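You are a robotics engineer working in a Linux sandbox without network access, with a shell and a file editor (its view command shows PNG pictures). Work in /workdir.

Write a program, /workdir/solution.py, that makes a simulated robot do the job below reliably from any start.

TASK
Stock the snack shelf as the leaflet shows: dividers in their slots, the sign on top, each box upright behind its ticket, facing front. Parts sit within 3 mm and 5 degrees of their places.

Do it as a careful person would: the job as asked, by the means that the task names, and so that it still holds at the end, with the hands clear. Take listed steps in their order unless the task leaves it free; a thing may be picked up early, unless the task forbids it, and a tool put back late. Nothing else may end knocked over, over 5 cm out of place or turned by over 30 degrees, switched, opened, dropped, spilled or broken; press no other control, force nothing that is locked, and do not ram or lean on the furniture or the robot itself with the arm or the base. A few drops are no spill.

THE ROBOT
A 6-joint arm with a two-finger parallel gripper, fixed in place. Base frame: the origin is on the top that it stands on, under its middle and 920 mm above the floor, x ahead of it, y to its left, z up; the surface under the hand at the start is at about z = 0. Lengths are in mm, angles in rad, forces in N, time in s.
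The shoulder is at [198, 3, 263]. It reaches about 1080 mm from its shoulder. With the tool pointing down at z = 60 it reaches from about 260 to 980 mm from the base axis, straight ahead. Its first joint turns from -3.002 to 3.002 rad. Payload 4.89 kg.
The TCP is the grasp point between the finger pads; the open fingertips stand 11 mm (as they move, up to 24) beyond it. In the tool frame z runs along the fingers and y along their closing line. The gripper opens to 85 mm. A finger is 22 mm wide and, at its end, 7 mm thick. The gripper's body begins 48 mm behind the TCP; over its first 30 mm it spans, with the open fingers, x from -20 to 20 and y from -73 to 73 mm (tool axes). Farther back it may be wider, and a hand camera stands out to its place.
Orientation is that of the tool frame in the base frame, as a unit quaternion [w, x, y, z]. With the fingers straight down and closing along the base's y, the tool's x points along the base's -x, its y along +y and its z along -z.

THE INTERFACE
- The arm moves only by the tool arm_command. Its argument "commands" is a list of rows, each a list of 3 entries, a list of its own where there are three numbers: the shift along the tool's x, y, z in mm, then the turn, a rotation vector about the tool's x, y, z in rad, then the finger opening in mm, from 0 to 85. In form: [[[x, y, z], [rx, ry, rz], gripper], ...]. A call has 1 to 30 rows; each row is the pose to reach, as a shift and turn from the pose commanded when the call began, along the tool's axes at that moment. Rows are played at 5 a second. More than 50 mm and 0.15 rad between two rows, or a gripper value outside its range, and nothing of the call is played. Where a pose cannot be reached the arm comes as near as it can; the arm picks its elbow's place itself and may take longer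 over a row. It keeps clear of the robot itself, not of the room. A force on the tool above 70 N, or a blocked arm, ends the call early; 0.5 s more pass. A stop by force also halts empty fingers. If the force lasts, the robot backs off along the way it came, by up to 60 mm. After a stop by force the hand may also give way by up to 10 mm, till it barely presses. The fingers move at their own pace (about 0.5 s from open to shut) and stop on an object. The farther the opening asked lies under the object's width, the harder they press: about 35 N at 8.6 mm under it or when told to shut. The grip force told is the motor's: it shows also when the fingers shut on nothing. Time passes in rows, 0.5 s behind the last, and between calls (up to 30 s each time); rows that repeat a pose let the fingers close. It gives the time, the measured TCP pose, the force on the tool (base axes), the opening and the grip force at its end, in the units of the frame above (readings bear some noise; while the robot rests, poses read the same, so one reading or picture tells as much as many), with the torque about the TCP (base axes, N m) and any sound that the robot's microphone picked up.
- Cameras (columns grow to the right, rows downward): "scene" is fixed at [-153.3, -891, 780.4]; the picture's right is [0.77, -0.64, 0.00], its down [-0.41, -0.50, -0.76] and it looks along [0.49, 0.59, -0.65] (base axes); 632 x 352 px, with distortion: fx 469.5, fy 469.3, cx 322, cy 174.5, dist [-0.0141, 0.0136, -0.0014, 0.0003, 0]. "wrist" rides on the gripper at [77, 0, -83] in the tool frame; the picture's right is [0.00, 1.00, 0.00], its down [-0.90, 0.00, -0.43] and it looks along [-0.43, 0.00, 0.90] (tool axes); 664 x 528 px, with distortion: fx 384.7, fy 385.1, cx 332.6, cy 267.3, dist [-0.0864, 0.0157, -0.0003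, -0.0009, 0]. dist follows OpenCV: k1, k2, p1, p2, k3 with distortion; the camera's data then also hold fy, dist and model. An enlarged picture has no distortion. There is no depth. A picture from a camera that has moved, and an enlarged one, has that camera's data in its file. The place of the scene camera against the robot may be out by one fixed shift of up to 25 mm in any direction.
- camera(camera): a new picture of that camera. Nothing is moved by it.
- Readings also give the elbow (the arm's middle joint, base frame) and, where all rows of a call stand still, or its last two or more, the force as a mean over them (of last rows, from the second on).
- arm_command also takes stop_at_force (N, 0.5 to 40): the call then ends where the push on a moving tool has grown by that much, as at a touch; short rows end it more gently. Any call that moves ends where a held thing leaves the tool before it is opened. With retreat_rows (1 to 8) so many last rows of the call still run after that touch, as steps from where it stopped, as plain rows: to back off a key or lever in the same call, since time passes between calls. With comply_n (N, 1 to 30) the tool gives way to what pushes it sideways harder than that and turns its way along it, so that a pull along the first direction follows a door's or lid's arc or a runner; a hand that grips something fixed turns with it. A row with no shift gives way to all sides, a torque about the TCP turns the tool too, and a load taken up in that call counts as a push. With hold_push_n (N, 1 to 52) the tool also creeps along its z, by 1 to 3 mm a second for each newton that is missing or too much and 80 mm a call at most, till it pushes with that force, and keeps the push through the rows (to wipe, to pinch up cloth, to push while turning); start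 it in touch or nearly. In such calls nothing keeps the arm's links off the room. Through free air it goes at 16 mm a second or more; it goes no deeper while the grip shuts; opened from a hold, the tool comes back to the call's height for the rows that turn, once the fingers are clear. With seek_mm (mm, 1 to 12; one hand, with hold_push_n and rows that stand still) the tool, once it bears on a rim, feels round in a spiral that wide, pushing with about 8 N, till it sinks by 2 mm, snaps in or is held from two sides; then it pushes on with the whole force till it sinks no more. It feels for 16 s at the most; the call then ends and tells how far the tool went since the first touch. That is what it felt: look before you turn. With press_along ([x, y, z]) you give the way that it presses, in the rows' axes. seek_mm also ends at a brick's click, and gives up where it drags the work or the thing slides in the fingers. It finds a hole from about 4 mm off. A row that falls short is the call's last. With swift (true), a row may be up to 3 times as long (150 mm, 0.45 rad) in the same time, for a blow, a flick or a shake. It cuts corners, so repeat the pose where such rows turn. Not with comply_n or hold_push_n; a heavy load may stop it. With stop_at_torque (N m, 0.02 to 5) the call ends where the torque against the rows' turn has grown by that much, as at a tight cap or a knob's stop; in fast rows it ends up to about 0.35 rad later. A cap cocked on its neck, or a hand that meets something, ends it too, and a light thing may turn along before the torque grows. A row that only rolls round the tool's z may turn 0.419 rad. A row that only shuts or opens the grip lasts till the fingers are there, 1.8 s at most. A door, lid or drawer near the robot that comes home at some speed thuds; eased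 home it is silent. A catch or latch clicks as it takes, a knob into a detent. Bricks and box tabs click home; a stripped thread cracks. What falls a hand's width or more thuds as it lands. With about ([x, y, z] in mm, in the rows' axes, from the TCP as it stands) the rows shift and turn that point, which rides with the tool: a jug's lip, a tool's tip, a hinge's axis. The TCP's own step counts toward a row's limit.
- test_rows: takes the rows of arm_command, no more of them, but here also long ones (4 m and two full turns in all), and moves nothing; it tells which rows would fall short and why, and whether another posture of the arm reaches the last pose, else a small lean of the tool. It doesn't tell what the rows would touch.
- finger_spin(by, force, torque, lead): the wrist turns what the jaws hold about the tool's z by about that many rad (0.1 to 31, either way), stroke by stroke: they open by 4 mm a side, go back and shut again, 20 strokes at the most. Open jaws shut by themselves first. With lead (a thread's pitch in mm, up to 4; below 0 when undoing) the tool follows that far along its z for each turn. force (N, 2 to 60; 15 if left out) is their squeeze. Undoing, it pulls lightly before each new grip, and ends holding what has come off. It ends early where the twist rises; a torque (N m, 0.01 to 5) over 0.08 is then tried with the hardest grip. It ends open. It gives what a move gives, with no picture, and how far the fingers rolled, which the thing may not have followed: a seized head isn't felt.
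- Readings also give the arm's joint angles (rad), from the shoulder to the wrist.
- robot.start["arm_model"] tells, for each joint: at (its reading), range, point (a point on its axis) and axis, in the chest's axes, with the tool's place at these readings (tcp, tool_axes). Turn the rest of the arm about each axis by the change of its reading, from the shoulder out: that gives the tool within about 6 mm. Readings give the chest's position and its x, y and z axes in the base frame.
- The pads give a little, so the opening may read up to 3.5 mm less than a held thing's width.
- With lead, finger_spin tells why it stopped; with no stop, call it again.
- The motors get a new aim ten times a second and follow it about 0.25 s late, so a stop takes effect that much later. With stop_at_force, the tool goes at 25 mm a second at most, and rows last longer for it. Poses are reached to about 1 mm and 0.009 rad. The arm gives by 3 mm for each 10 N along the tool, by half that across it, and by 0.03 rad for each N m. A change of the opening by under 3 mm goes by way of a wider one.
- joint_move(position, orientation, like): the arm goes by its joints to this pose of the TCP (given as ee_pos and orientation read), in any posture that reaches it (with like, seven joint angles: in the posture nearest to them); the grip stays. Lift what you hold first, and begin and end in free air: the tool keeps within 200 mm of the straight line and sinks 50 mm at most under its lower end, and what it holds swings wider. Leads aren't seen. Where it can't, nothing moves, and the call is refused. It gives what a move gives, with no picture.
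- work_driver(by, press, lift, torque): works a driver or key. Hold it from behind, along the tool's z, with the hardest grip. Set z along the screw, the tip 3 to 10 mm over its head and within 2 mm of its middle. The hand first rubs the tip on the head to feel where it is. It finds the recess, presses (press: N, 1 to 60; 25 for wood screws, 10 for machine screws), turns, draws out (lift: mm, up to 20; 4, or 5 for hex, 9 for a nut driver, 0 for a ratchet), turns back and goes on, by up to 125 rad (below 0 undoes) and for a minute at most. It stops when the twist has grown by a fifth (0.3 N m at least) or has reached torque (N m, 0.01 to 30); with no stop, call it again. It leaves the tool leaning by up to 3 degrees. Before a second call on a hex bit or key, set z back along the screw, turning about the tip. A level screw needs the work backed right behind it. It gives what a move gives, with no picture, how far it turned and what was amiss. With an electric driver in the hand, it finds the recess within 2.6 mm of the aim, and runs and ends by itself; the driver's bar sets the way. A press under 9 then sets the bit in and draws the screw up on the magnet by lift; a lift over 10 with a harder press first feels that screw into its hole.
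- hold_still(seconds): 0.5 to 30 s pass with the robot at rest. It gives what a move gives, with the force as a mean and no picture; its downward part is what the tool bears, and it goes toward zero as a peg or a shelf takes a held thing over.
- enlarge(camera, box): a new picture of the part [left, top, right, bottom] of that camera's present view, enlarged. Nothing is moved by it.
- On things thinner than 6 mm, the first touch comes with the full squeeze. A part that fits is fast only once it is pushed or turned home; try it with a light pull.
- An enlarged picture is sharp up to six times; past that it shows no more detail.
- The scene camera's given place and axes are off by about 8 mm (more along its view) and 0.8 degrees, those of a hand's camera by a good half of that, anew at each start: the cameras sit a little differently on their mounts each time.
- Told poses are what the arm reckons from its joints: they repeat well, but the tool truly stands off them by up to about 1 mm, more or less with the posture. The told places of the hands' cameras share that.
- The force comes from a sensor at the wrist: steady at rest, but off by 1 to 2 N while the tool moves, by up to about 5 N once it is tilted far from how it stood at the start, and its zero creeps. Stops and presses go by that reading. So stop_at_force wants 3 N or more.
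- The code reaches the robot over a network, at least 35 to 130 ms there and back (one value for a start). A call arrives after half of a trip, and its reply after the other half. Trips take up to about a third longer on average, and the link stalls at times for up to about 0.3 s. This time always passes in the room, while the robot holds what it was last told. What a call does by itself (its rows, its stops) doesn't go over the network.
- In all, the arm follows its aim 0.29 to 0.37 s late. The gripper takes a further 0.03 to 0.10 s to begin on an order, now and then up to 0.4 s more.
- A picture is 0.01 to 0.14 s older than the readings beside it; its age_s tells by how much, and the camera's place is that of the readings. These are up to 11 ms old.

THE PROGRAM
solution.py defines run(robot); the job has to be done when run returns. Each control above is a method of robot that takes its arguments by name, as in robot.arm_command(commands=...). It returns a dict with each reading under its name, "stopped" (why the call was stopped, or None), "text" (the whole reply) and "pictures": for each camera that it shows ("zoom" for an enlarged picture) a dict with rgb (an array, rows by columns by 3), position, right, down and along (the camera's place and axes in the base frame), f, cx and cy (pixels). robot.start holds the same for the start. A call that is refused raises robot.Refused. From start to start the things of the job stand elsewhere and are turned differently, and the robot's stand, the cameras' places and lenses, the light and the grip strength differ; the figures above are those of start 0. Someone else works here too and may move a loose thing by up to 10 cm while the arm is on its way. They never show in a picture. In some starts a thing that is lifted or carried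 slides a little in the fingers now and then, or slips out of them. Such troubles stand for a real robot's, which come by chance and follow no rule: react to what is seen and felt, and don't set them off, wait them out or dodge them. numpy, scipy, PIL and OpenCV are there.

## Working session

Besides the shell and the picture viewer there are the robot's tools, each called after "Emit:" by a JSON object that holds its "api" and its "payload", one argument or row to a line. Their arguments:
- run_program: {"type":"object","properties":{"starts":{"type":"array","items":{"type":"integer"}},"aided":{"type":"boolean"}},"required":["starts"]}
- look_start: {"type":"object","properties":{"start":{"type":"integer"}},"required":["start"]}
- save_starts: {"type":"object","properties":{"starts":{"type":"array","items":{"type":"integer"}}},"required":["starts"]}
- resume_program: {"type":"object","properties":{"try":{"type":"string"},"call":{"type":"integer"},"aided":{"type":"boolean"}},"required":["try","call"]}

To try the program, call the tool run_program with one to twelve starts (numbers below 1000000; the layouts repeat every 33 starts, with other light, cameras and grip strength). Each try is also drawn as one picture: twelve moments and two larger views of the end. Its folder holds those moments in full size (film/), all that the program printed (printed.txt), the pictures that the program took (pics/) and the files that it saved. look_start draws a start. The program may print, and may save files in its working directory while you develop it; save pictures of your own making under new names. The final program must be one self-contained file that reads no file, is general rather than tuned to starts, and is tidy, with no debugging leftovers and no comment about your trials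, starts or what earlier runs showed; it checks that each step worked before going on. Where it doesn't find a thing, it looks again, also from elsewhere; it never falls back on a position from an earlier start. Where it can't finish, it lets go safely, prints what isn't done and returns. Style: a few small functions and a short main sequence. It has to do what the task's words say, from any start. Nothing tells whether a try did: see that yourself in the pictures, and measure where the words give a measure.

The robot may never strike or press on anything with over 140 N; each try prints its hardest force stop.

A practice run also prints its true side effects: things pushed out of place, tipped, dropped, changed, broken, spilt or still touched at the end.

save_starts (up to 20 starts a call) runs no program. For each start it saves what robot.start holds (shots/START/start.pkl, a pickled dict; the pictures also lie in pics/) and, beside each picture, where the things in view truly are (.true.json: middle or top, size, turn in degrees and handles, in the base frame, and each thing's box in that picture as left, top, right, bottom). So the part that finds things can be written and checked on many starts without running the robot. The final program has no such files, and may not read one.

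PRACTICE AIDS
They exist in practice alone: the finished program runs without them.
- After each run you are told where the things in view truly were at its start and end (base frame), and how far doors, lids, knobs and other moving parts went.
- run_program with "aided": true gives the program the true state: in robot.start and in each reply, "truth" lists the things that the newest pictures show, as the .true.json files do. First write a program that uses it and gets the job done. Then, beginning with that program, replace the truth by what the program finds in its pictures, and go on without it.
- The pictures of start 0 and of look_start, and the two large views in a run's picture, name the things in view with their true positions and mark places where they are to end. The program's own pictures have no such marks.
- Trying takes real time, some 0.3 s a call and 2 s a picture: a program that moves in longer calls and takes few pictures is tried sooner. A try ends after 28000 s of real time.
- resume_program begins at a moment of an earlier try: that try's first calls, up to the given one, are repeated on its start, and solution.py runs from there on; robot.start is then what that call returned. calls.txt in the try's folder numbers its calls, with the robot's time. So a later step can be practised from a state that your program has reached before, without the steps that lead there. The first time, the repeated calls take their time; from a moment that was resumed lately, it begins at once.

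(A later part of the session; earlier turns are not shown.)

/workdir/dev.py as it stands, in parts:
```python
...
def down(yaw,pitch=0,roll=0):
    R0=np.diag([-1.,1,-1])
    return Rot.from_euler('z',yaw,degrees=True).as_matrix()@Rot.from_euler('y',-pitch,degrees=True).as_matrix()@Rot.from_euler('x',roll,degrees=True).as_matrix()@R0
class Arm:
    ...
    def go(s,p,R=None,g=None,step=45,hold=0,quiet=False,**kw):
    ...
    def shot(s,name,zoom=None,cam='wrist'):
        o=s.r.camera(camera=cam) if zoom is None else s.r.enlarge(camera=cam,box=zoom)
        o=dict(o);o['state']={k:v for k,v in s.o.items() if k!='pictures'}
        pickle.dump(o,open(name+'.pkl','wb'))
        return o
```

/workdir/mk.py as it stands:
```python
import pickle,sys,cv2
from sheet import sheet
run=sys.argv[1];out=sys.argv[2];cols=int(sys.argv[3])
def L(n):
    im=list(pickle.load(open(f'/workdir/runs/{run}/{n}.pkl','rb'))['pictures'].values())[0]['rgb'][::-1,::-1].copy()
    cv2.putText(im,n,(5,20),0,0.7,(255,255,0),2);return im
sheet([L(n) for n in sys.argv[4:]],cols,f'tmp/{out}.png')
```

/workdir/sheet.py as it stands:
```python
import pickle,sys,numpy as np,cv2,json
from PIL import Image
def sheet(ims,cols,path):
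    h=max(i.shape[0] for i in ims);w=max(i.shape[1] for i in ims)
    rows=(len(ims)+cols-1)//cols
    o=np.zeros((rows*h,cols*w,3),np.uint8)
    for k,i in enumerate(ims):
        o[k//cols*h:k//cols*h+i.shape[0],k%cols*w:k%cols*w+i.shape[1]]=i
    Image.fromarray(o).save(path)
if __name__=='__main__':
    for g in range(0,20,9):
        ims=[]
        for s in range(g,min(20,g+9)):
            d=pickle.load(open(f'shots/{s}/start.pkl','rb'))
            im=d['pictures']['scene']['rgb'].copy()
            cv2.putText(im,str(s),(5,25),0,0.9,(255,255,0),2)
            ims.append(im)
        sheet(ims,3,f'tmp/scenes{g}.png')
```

```bash
cd /workdir; grep -v "stepped" runs/008_start4/printed.txt | cut -c1-330 | grep -v '^[a-z_]*[ a-z]*:' | head -90; python3 mk.py 008_start4 a 3 d1_pre d1_grip d1_hov d1_hovz d2_hov d2_rel;  python3 mk.py 008_start4 b 3 b1_pre b1_at b1_up b1_hov b2_in b2_done
```

```text
1.5 [400. 200. 260.] err [-0.2  0.4 -0.1] [0.002 0.    0.002] F [0.6, -0.7, 0.2] w 16.3 0.1
3.3 [270.1 284.4 260. ] err [-1.  -0.3  0.4] [ 0.004 -0.002 -0.002] F [-0.3, -0.7, -0.5] w 16.3 0.1
4.8 [270.1 284.4 118.6] err [-0.1 -0.7  0.7] [ 0.002  0.002 -0.002] F [0.4, -1.5, -0.3] w 16.3 0.1
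6.2 [270.1 284.4  62.6] err [-0.3 -0.6 -0.1] [ 0.002  0.002 -0.002] F [0.3, -1.0, 0.0] w 16.3 0.0
8.1 [270.1 284.4  62.6] err [-0.3 -0.2  0. ] [ 0.002  0.002 -0.002] F [-0.6, -1.1, 0.1] w 4.1 27.2
9.5 [270.1 284.4  87.6] err [-0.3 -0.   0.7] [ 0.002  0.002 -0.002] F [0.6, -0.6, -0.1] w 4.1 26.7
10.8 [270.1 284.4 210. ] err [-0.4 -0.2 -0.1] [ 0.002  0.002 -0.002] F [0.0, -0.7, -0.6] w 4.1 26.7
['contact_force: [0.3, -0.6, -0.9]', 'mean force: [0.22, -0.73, -0.67]', 'ft_torque: [0.09, 0.08, -0.06]', 'width: 4.1', 'grasp_force: 27.7']
14.3 [376.  129.7 210. ] err [-0.4 -0.   0.1] [0.001 0.003 0.002] F [0.1, -1.3, -1.2] w 4.1 27.1
15.8 [376.  129.7 142.6] err [-0.1  0.4  0.3] [-0.001  0.001  0.002] F [-0.1, -1.0, -0.6] w 4.1 26.8
STOP clock: 18.0
joints allow a turn about the tool's z of: [2.967, -2.967]
stopped in row 7: the force on the tool changed by as much as was asked; the commanded pose now lies on the row's line, as far along as the tool got
18.0 [376.  129.7 108.6] err [ 0.4  0.1 16.1] [-0.001  0.001  0.002] F [-0.3, -0.5, 1.2] w 4.1 27.2
bottom z 66.1473771011382
19.4 [376.4 129.8 124.7] err [0. 0. 0.] [-0.001  0.001  0.002] F [0.1, -0.8, 0.1] w 16.0 0.0
20.8 [376.4 129.8 155.7] err [-0.8 -0.3 -0.2] [-0.001  0.001  0.002] F [0.3, -1.0, -0.3] w 16.0 0.2
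22.0 [376.4 129.8 210. ] err [-0.7 -0.1  0.2] [ 0.    -0.001  0.002] F [-0.3, -1.7, -0.8] w 16.0 0.1
23.8 [265.1 314.4 210. ] err [-1.7 -0.2 -0.5] [ 0.004  0.    -0.004] F [0.2, -1.3, 0.1] w 16.0 0.0
25.1 [265.1 314.4 118.6] err [-0.8 -0.6 -0.8] [ 0.002  0.004 -0.002] F [0.0, -0.8, -0.1] w 16.0 0.1
26.6 [265.1 314.4  62.6] err [-0.8 -0.2 -0.5] [ 0.002  0.002 -0.004] F [0.3, -0.9, 0.3] w 16.0 0.1
28.3 [265.1 314.4  62.6] err [-0.9 -0.3 -0.3] [ 0.    -0.    -0.004] F [-0.5, -0.6, 0.4] w 4.1 27.1
29.7 [265.1 314.4  87.6] err [-0.9 -0.6  0. ] [-0.     0.002 -0.002] F [-0.4, -0.7, -0.7] w 4.1 27.6
31.1 [265.1 314.4 210. ] err [-1.2 -0.5  0.1] [-0.002 -0.002 -0.003] F [-0.4, -1.5, -1.1] w 4.1 26.9
['contact_force: [-0.4, -1.3, -0.7]', 'mean force: [-0.08, -1.22, -0.78]', 'ft_torque: [0.18, -0.01, -0.11]', 'width: 4.1', 'grasp_force: 27.3']
34.2 [302.7 167.5 210. ] err [-1.1 -0.2 -0.5] [ 0.003 -0.003  0.   ] F [-0.4, -0.8, -0.6] w 4.1 27.1
36.0 [302.7 167.5  86.6] err [-1.5 -0.4  0.2] [ 0.005 -0.003 -0.001] F [-0.4, -0.8, 0.1] w 4.1 26.9
STOP clock: 38.3
joints allow a turn about the tool's z of: [2.793, -3.142]
stopped in row 8: the force on the tool changed by as much as was asked; the commanded pose now lies on the row's line, as far along as the tool got
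38.3 [302.7 167.5  52.6] err [-0.4 -0.4 13.9] [ 0.005 -0.003 -0.001] F [0.8, -1.0, 0.0] w 4.1 26.6
bottom z 7.947377101138201
39.7 [302.3 167.1  66.5] err [ 0.   0.  -0.1] [ 0.002  0.003 -0.004] F [-0.2, -1.5, 0.4] w 16.0 0.0
41.0 [302.3 167.1  97.5] err [-0.4  0.1 -0.2] [ 0.002  0.003 -0.004] F [0.4, -0.9, -0.5] w 16.0 0.2
42.4 [302.3 167.1 210. ] err [ 0.2 -0.5 -0.5] [-0.     0.001 -0.004] F [-0.5, -1.4, -0.9] w 16.0 0.0
[]
44.5 [400. 380. 250.] err [-0.2  0.3  0.1] [-0.004  0.01  -0.002] F [-0.8, -0.4, -0.4] w 16.0 0.1
[]
47.5 [307. 446. 280.] err [ 0.  -0.9  0.3] [-0.002  0.004  0.001] F [0.4, -1.0, 0.3] w 46.1 0.1
48.9 [307. 446. 164.] err [-0.1 -0.6  0.4] [-0.     0.003 -0.002] F [0.5, -1.6, 0.0] w 46.1 0.1
50.2 [307. 446. 106.] err [ 0.3 -0.3  0.3] [-0.     0.003 -0.002] F [-0.7, -0.7, 1.0] w 46.1 0.1
52.2 [307. 446. 106.] err [ 0.3 -0.2  0.8] [-0.     0.003 -0.002] F [0.0, -0.5, 1.9] w 27.5 9.1
53.7 [307. 446. 131.] err [-0.1 -0.7  0.4] [-0.     0.006 -0.002] F [0.2, -1.2, -0.4] w 27.5 9.3
55.2 [307. 446. 280.] err [ 0.6 -0.9  0.6] [-0.     0.006 -0.002] F [-0.3, -1.1, -0.6] w 27.5 9.2
['contact_force: [-0.1, -1.2, -0.4]', 'mean force: [0.15, -1.2, -0.54]', 'ft_torque: [0.19, -0.01, 0.0]', 'width: 27.5', 'grasp_force: 9.6']
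59.1 [355.2  93.4 280. ] err [-0.4 -0.9 -1.2] [0.002 0.007 0.   ] F [-0.4, -1.4, -0.8] w 27.5 9.3
60.7 [353.1  93.5 200.8] err [ 0.3 -0.8 -0.7] [0.002 0.007 0.   ] F [-0.4, -0.6, -0.2] w 27.5 9.3
STOP clock: 62.5
joints allow a turn about the tool's z of: [1.571, -4.538]
stopped in row 5: the force on the tool changed by as much as was asked; the commanded pose now lies on the row's line, as far along as the tool got
62.5 [356.5  93.4 169. ] err [-1.  -0.2 17.6] [0.002 0.007 0.   ] F [0.3, -0.9, -0.5] w 27.5 9.3
bottom z 85.15876667243613
63.9 [355.5  93.2 186.6] err [-0.4 -0.3  0. ] [-0.002 -0.004 -0.   ] F [0.3, -0.8, 0.2] w 46.1 0.0
65.3 [352.1  93.4 219.4] err [-1.3  0.5  0.1] [-0.002 -0.004 -0.   ] F [0.0, -0.9, -0.5] w 46.1 0.0
66.5 [352.1  93.4 280. ] err [-0.7  0.3  0.5] [-0.002 -0.004 -0.   ] F [0.9, -0.8, 0.0] w 46.1 0.1
69.2 [378. 458. 280.] err [-1.   0.4 -1.4] [ 0.002 -0.004  0.001] F [0.2, -0.2, 0.2] w 46.1 0.1
70.6 [378. 458. 168.] err [-0.9 -0.5 -1. ] [ 0.002 -0.004  0.001] F [-0.2, -2.3, 0.4] w 46.1 0.0
72.0 [378. 458. 110.] err [-0.6 -0.2 -1.5] [ 0.002 -0.001  0.001] F [0.2, -1.2, -0.1] w 46.1 0.0
73.8 [378. 458. 110.] err [-0.5 -0.2 -1. ] [ 0.    -0.003  0.001] F [0.2, -0.7, -0.3] w 25.2 28.1
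75.2 [378. 458. 135.] err [-0.8 -0.3 -1. ] [ 0.    -0.003  0.001] F [0.2, -0.6, -0.5] w 25.2 27.7
76.7 [378. 458. 280.] err [-1.1 -0.3 -1.1] [ 0.    -0.003  0.001] F [0.1, -1.4, -0.4] w 25.2 27.3
['contact_force: [0.5, -1.4, -0.4]', 'mean force: [0.38, -1.5, -0.12]', 'ft_torque: [0.22, 0.06, -0.01]', 'width: 25.2', 'grasp_force: 28.0']
80.5 [359.2 178.9 280. ] err [-0.9  0.5 -0.1] [ 0.001 -0.004 -0.   ] F [-0.2, -0.6, -0.8] w 25.2 27.7
82.0 [357.1 179.  204.8] err [-0.6 -0.1 -0. ] [-0.    -0.003 -0.   ] F [-0.2, -0.9, -0.3] w 25.2 28.0
STOP clock: 84.3
joints allow a turn about the tool's z of: [1.222, -4.712]
stopped in row 8: the force on the tool changed by as much as was asked; the commanded pose now lies on the row's line, as far along as the tool got
84.3 [360.4 178.9 173. ] err [-1.2  0.  11. ] [-0.    -0.003 -0.   ] F [0.1, -1.3, 1.5] w 25.2 27.7
bottom z 78.58067909096305
85.7 [359.2 178.9 184. ] err [0. 0. 0.] [-0.    -0.003 -0.   ] F [0.1, -0.8, 1.2] w 46.1 0.1
87.0 [355.8 179.1 216.8] err [-1.2 -0.4 -0.3] [-0.001 -0.002 -0.   ] F [-0.7, -0.7, -0.7] w 46.1 0.1
88.2 [355.8 179.1 280. ] err [-1.5  0.  -0.2] [-0.001 -0.002 -0.   ] F [0.0, -0.7, -0.7] w 46.1 0.1
```

View /workdir/tmp/a.png

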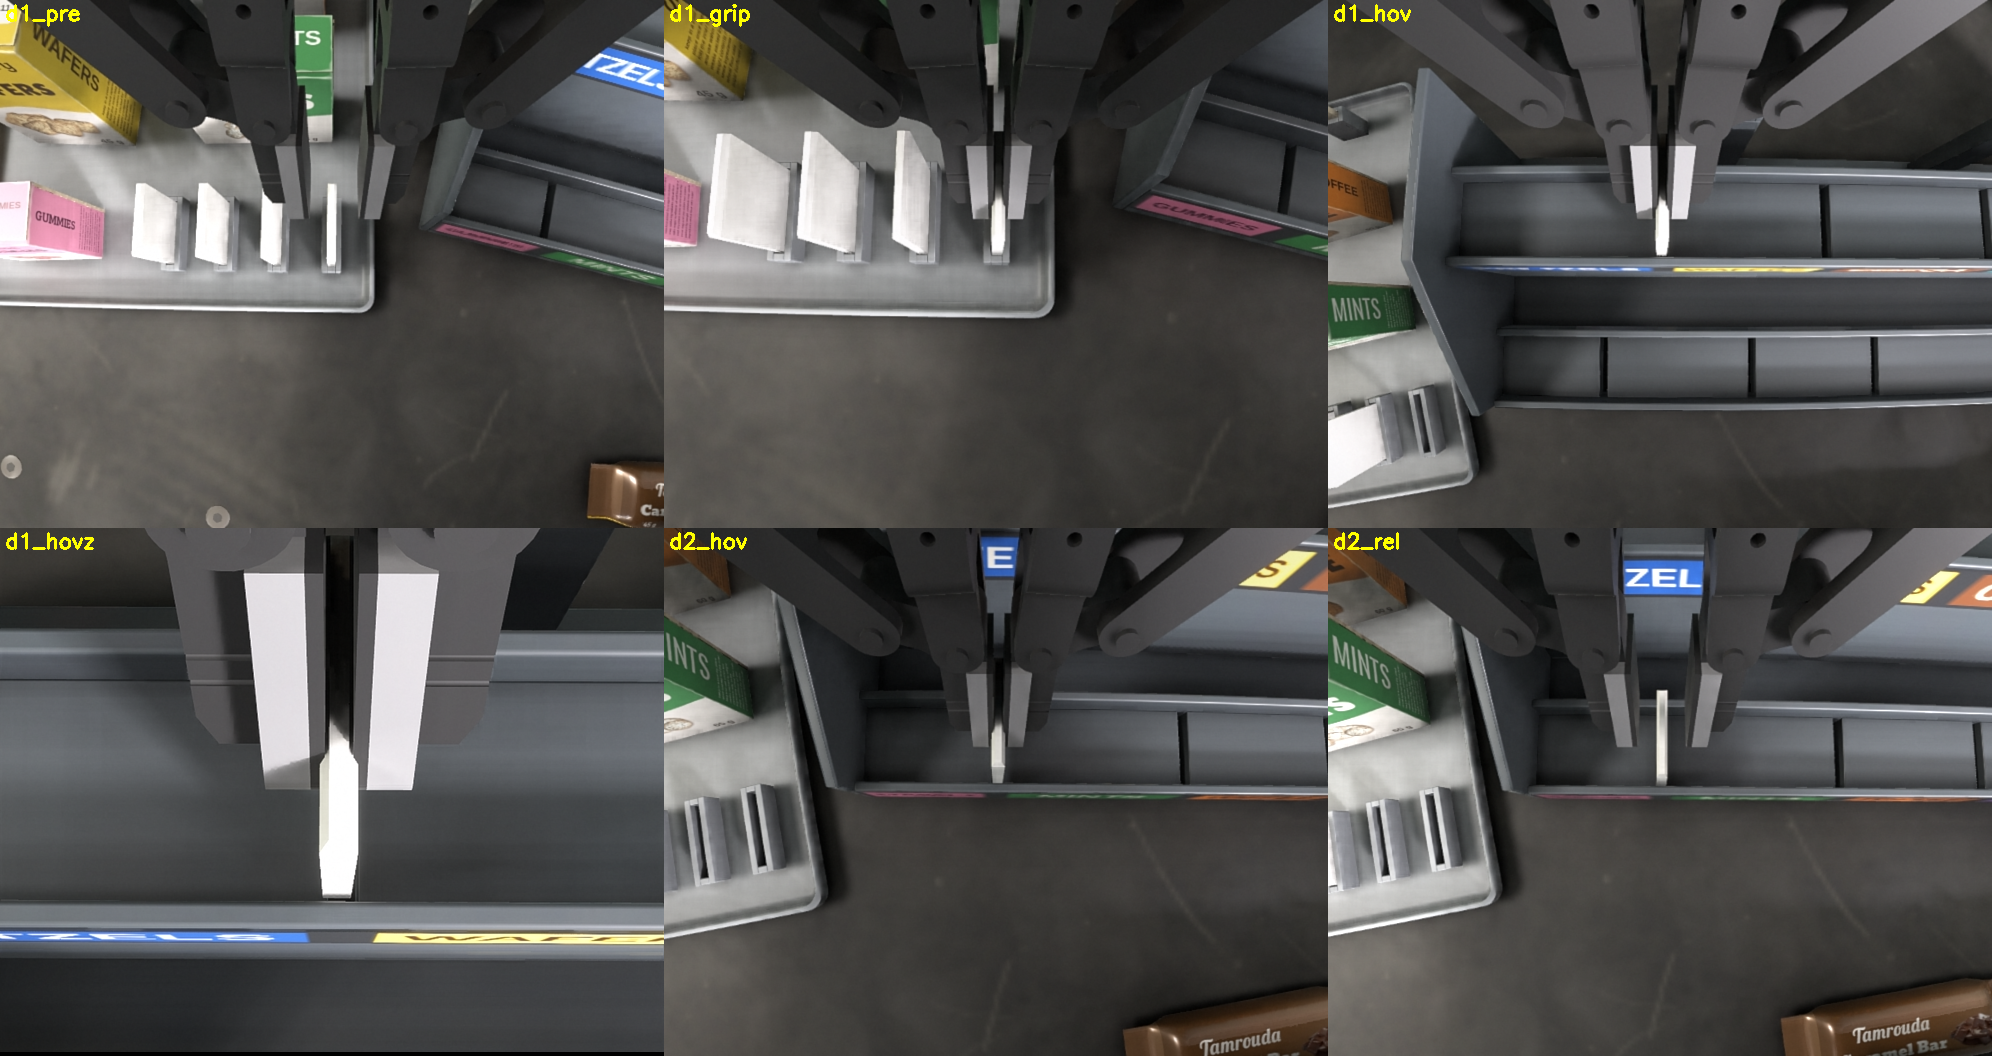

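View /workdir/tmp/b.png

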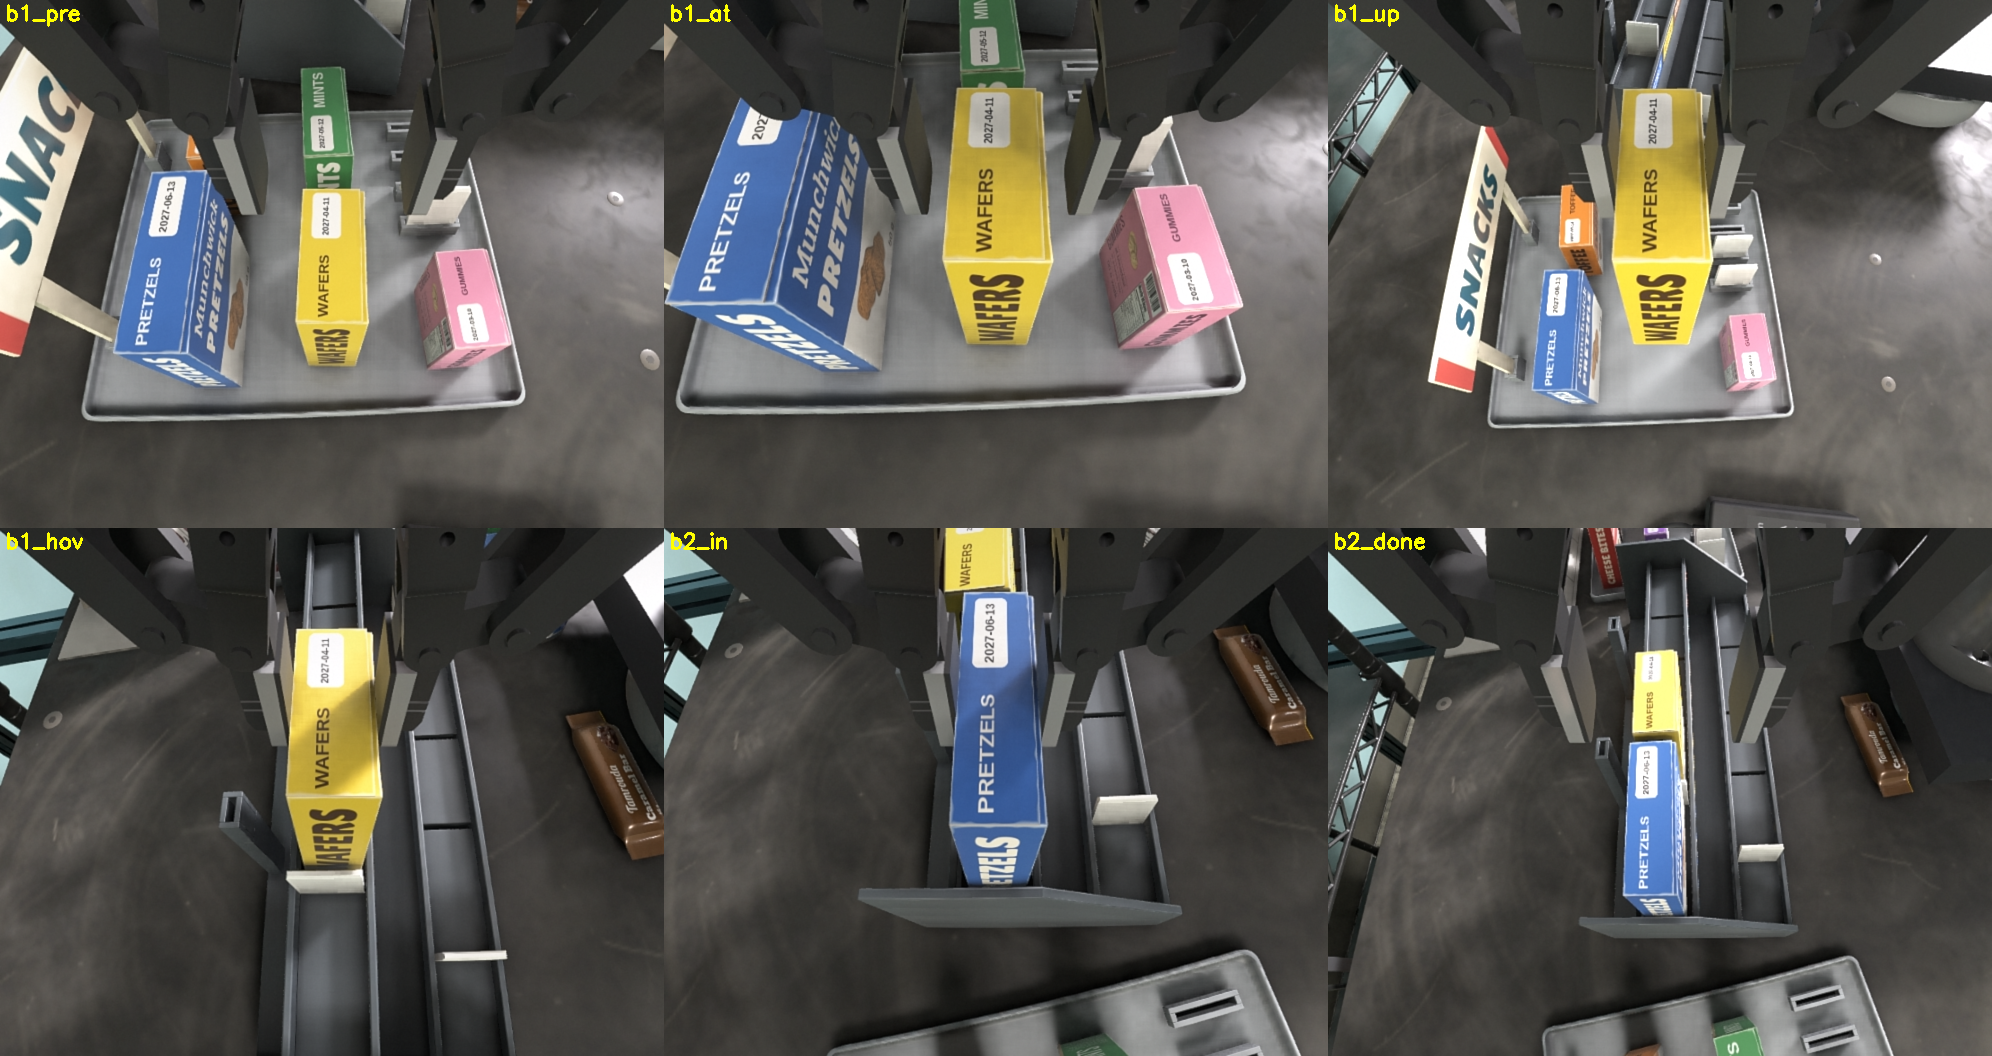

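```bash
cd /workdir; cat > solution.py <<'E'
import sys,re,json; sys.path.append('/workdir')
from dev import *
def Rz(a): return Rot.from_euler('z',a,degrees=True).as_matrix()
def run(robot):
    a=Arm(robot)
    sh=[t for t in robot.start['truth'] if 'stepped' in t['name']]
    def ring(az,shoot=True):
        a.go(Rz(az)@[470,0,340],down(az+90,-25),85,quiet=True)
        if shoot:
            o=a.shot(f'r{az+110:03d}');sh.extend(t for t in o['truth'] if 'stepped' in t['name'])
    az=np.degrees(np.arctan2(a.p[1],a.p[0]))
    a.go([a.p[0],a.p[1],340]);ring(az,False)
    while az>-80: az-=30;ring(az,False)
    for az in range(-110,111,20): ring(az)
    C=np.array(sh[0]['centre'])*[1,1,0];y=sh[0]['yaw'];face=y+90 if y<0 else y-90
    az=110;z=np.degrees(np.arctan2(C[1],C[0]))
    while az>z+30: az-=30;ring(az,False)
    F=Rz(face)
    for k,(loc,yaw,pitch) in enumerate([([30,-40,230],90,0),([70,100,230],0,-20),([70,-100,230],0,-20),([30,40,230],-90,0)]):
        a.go(C+F@loc,down(face+yaw,pitch),85);a.shot(f'c{k}')
E
```

```text
(no output)
```

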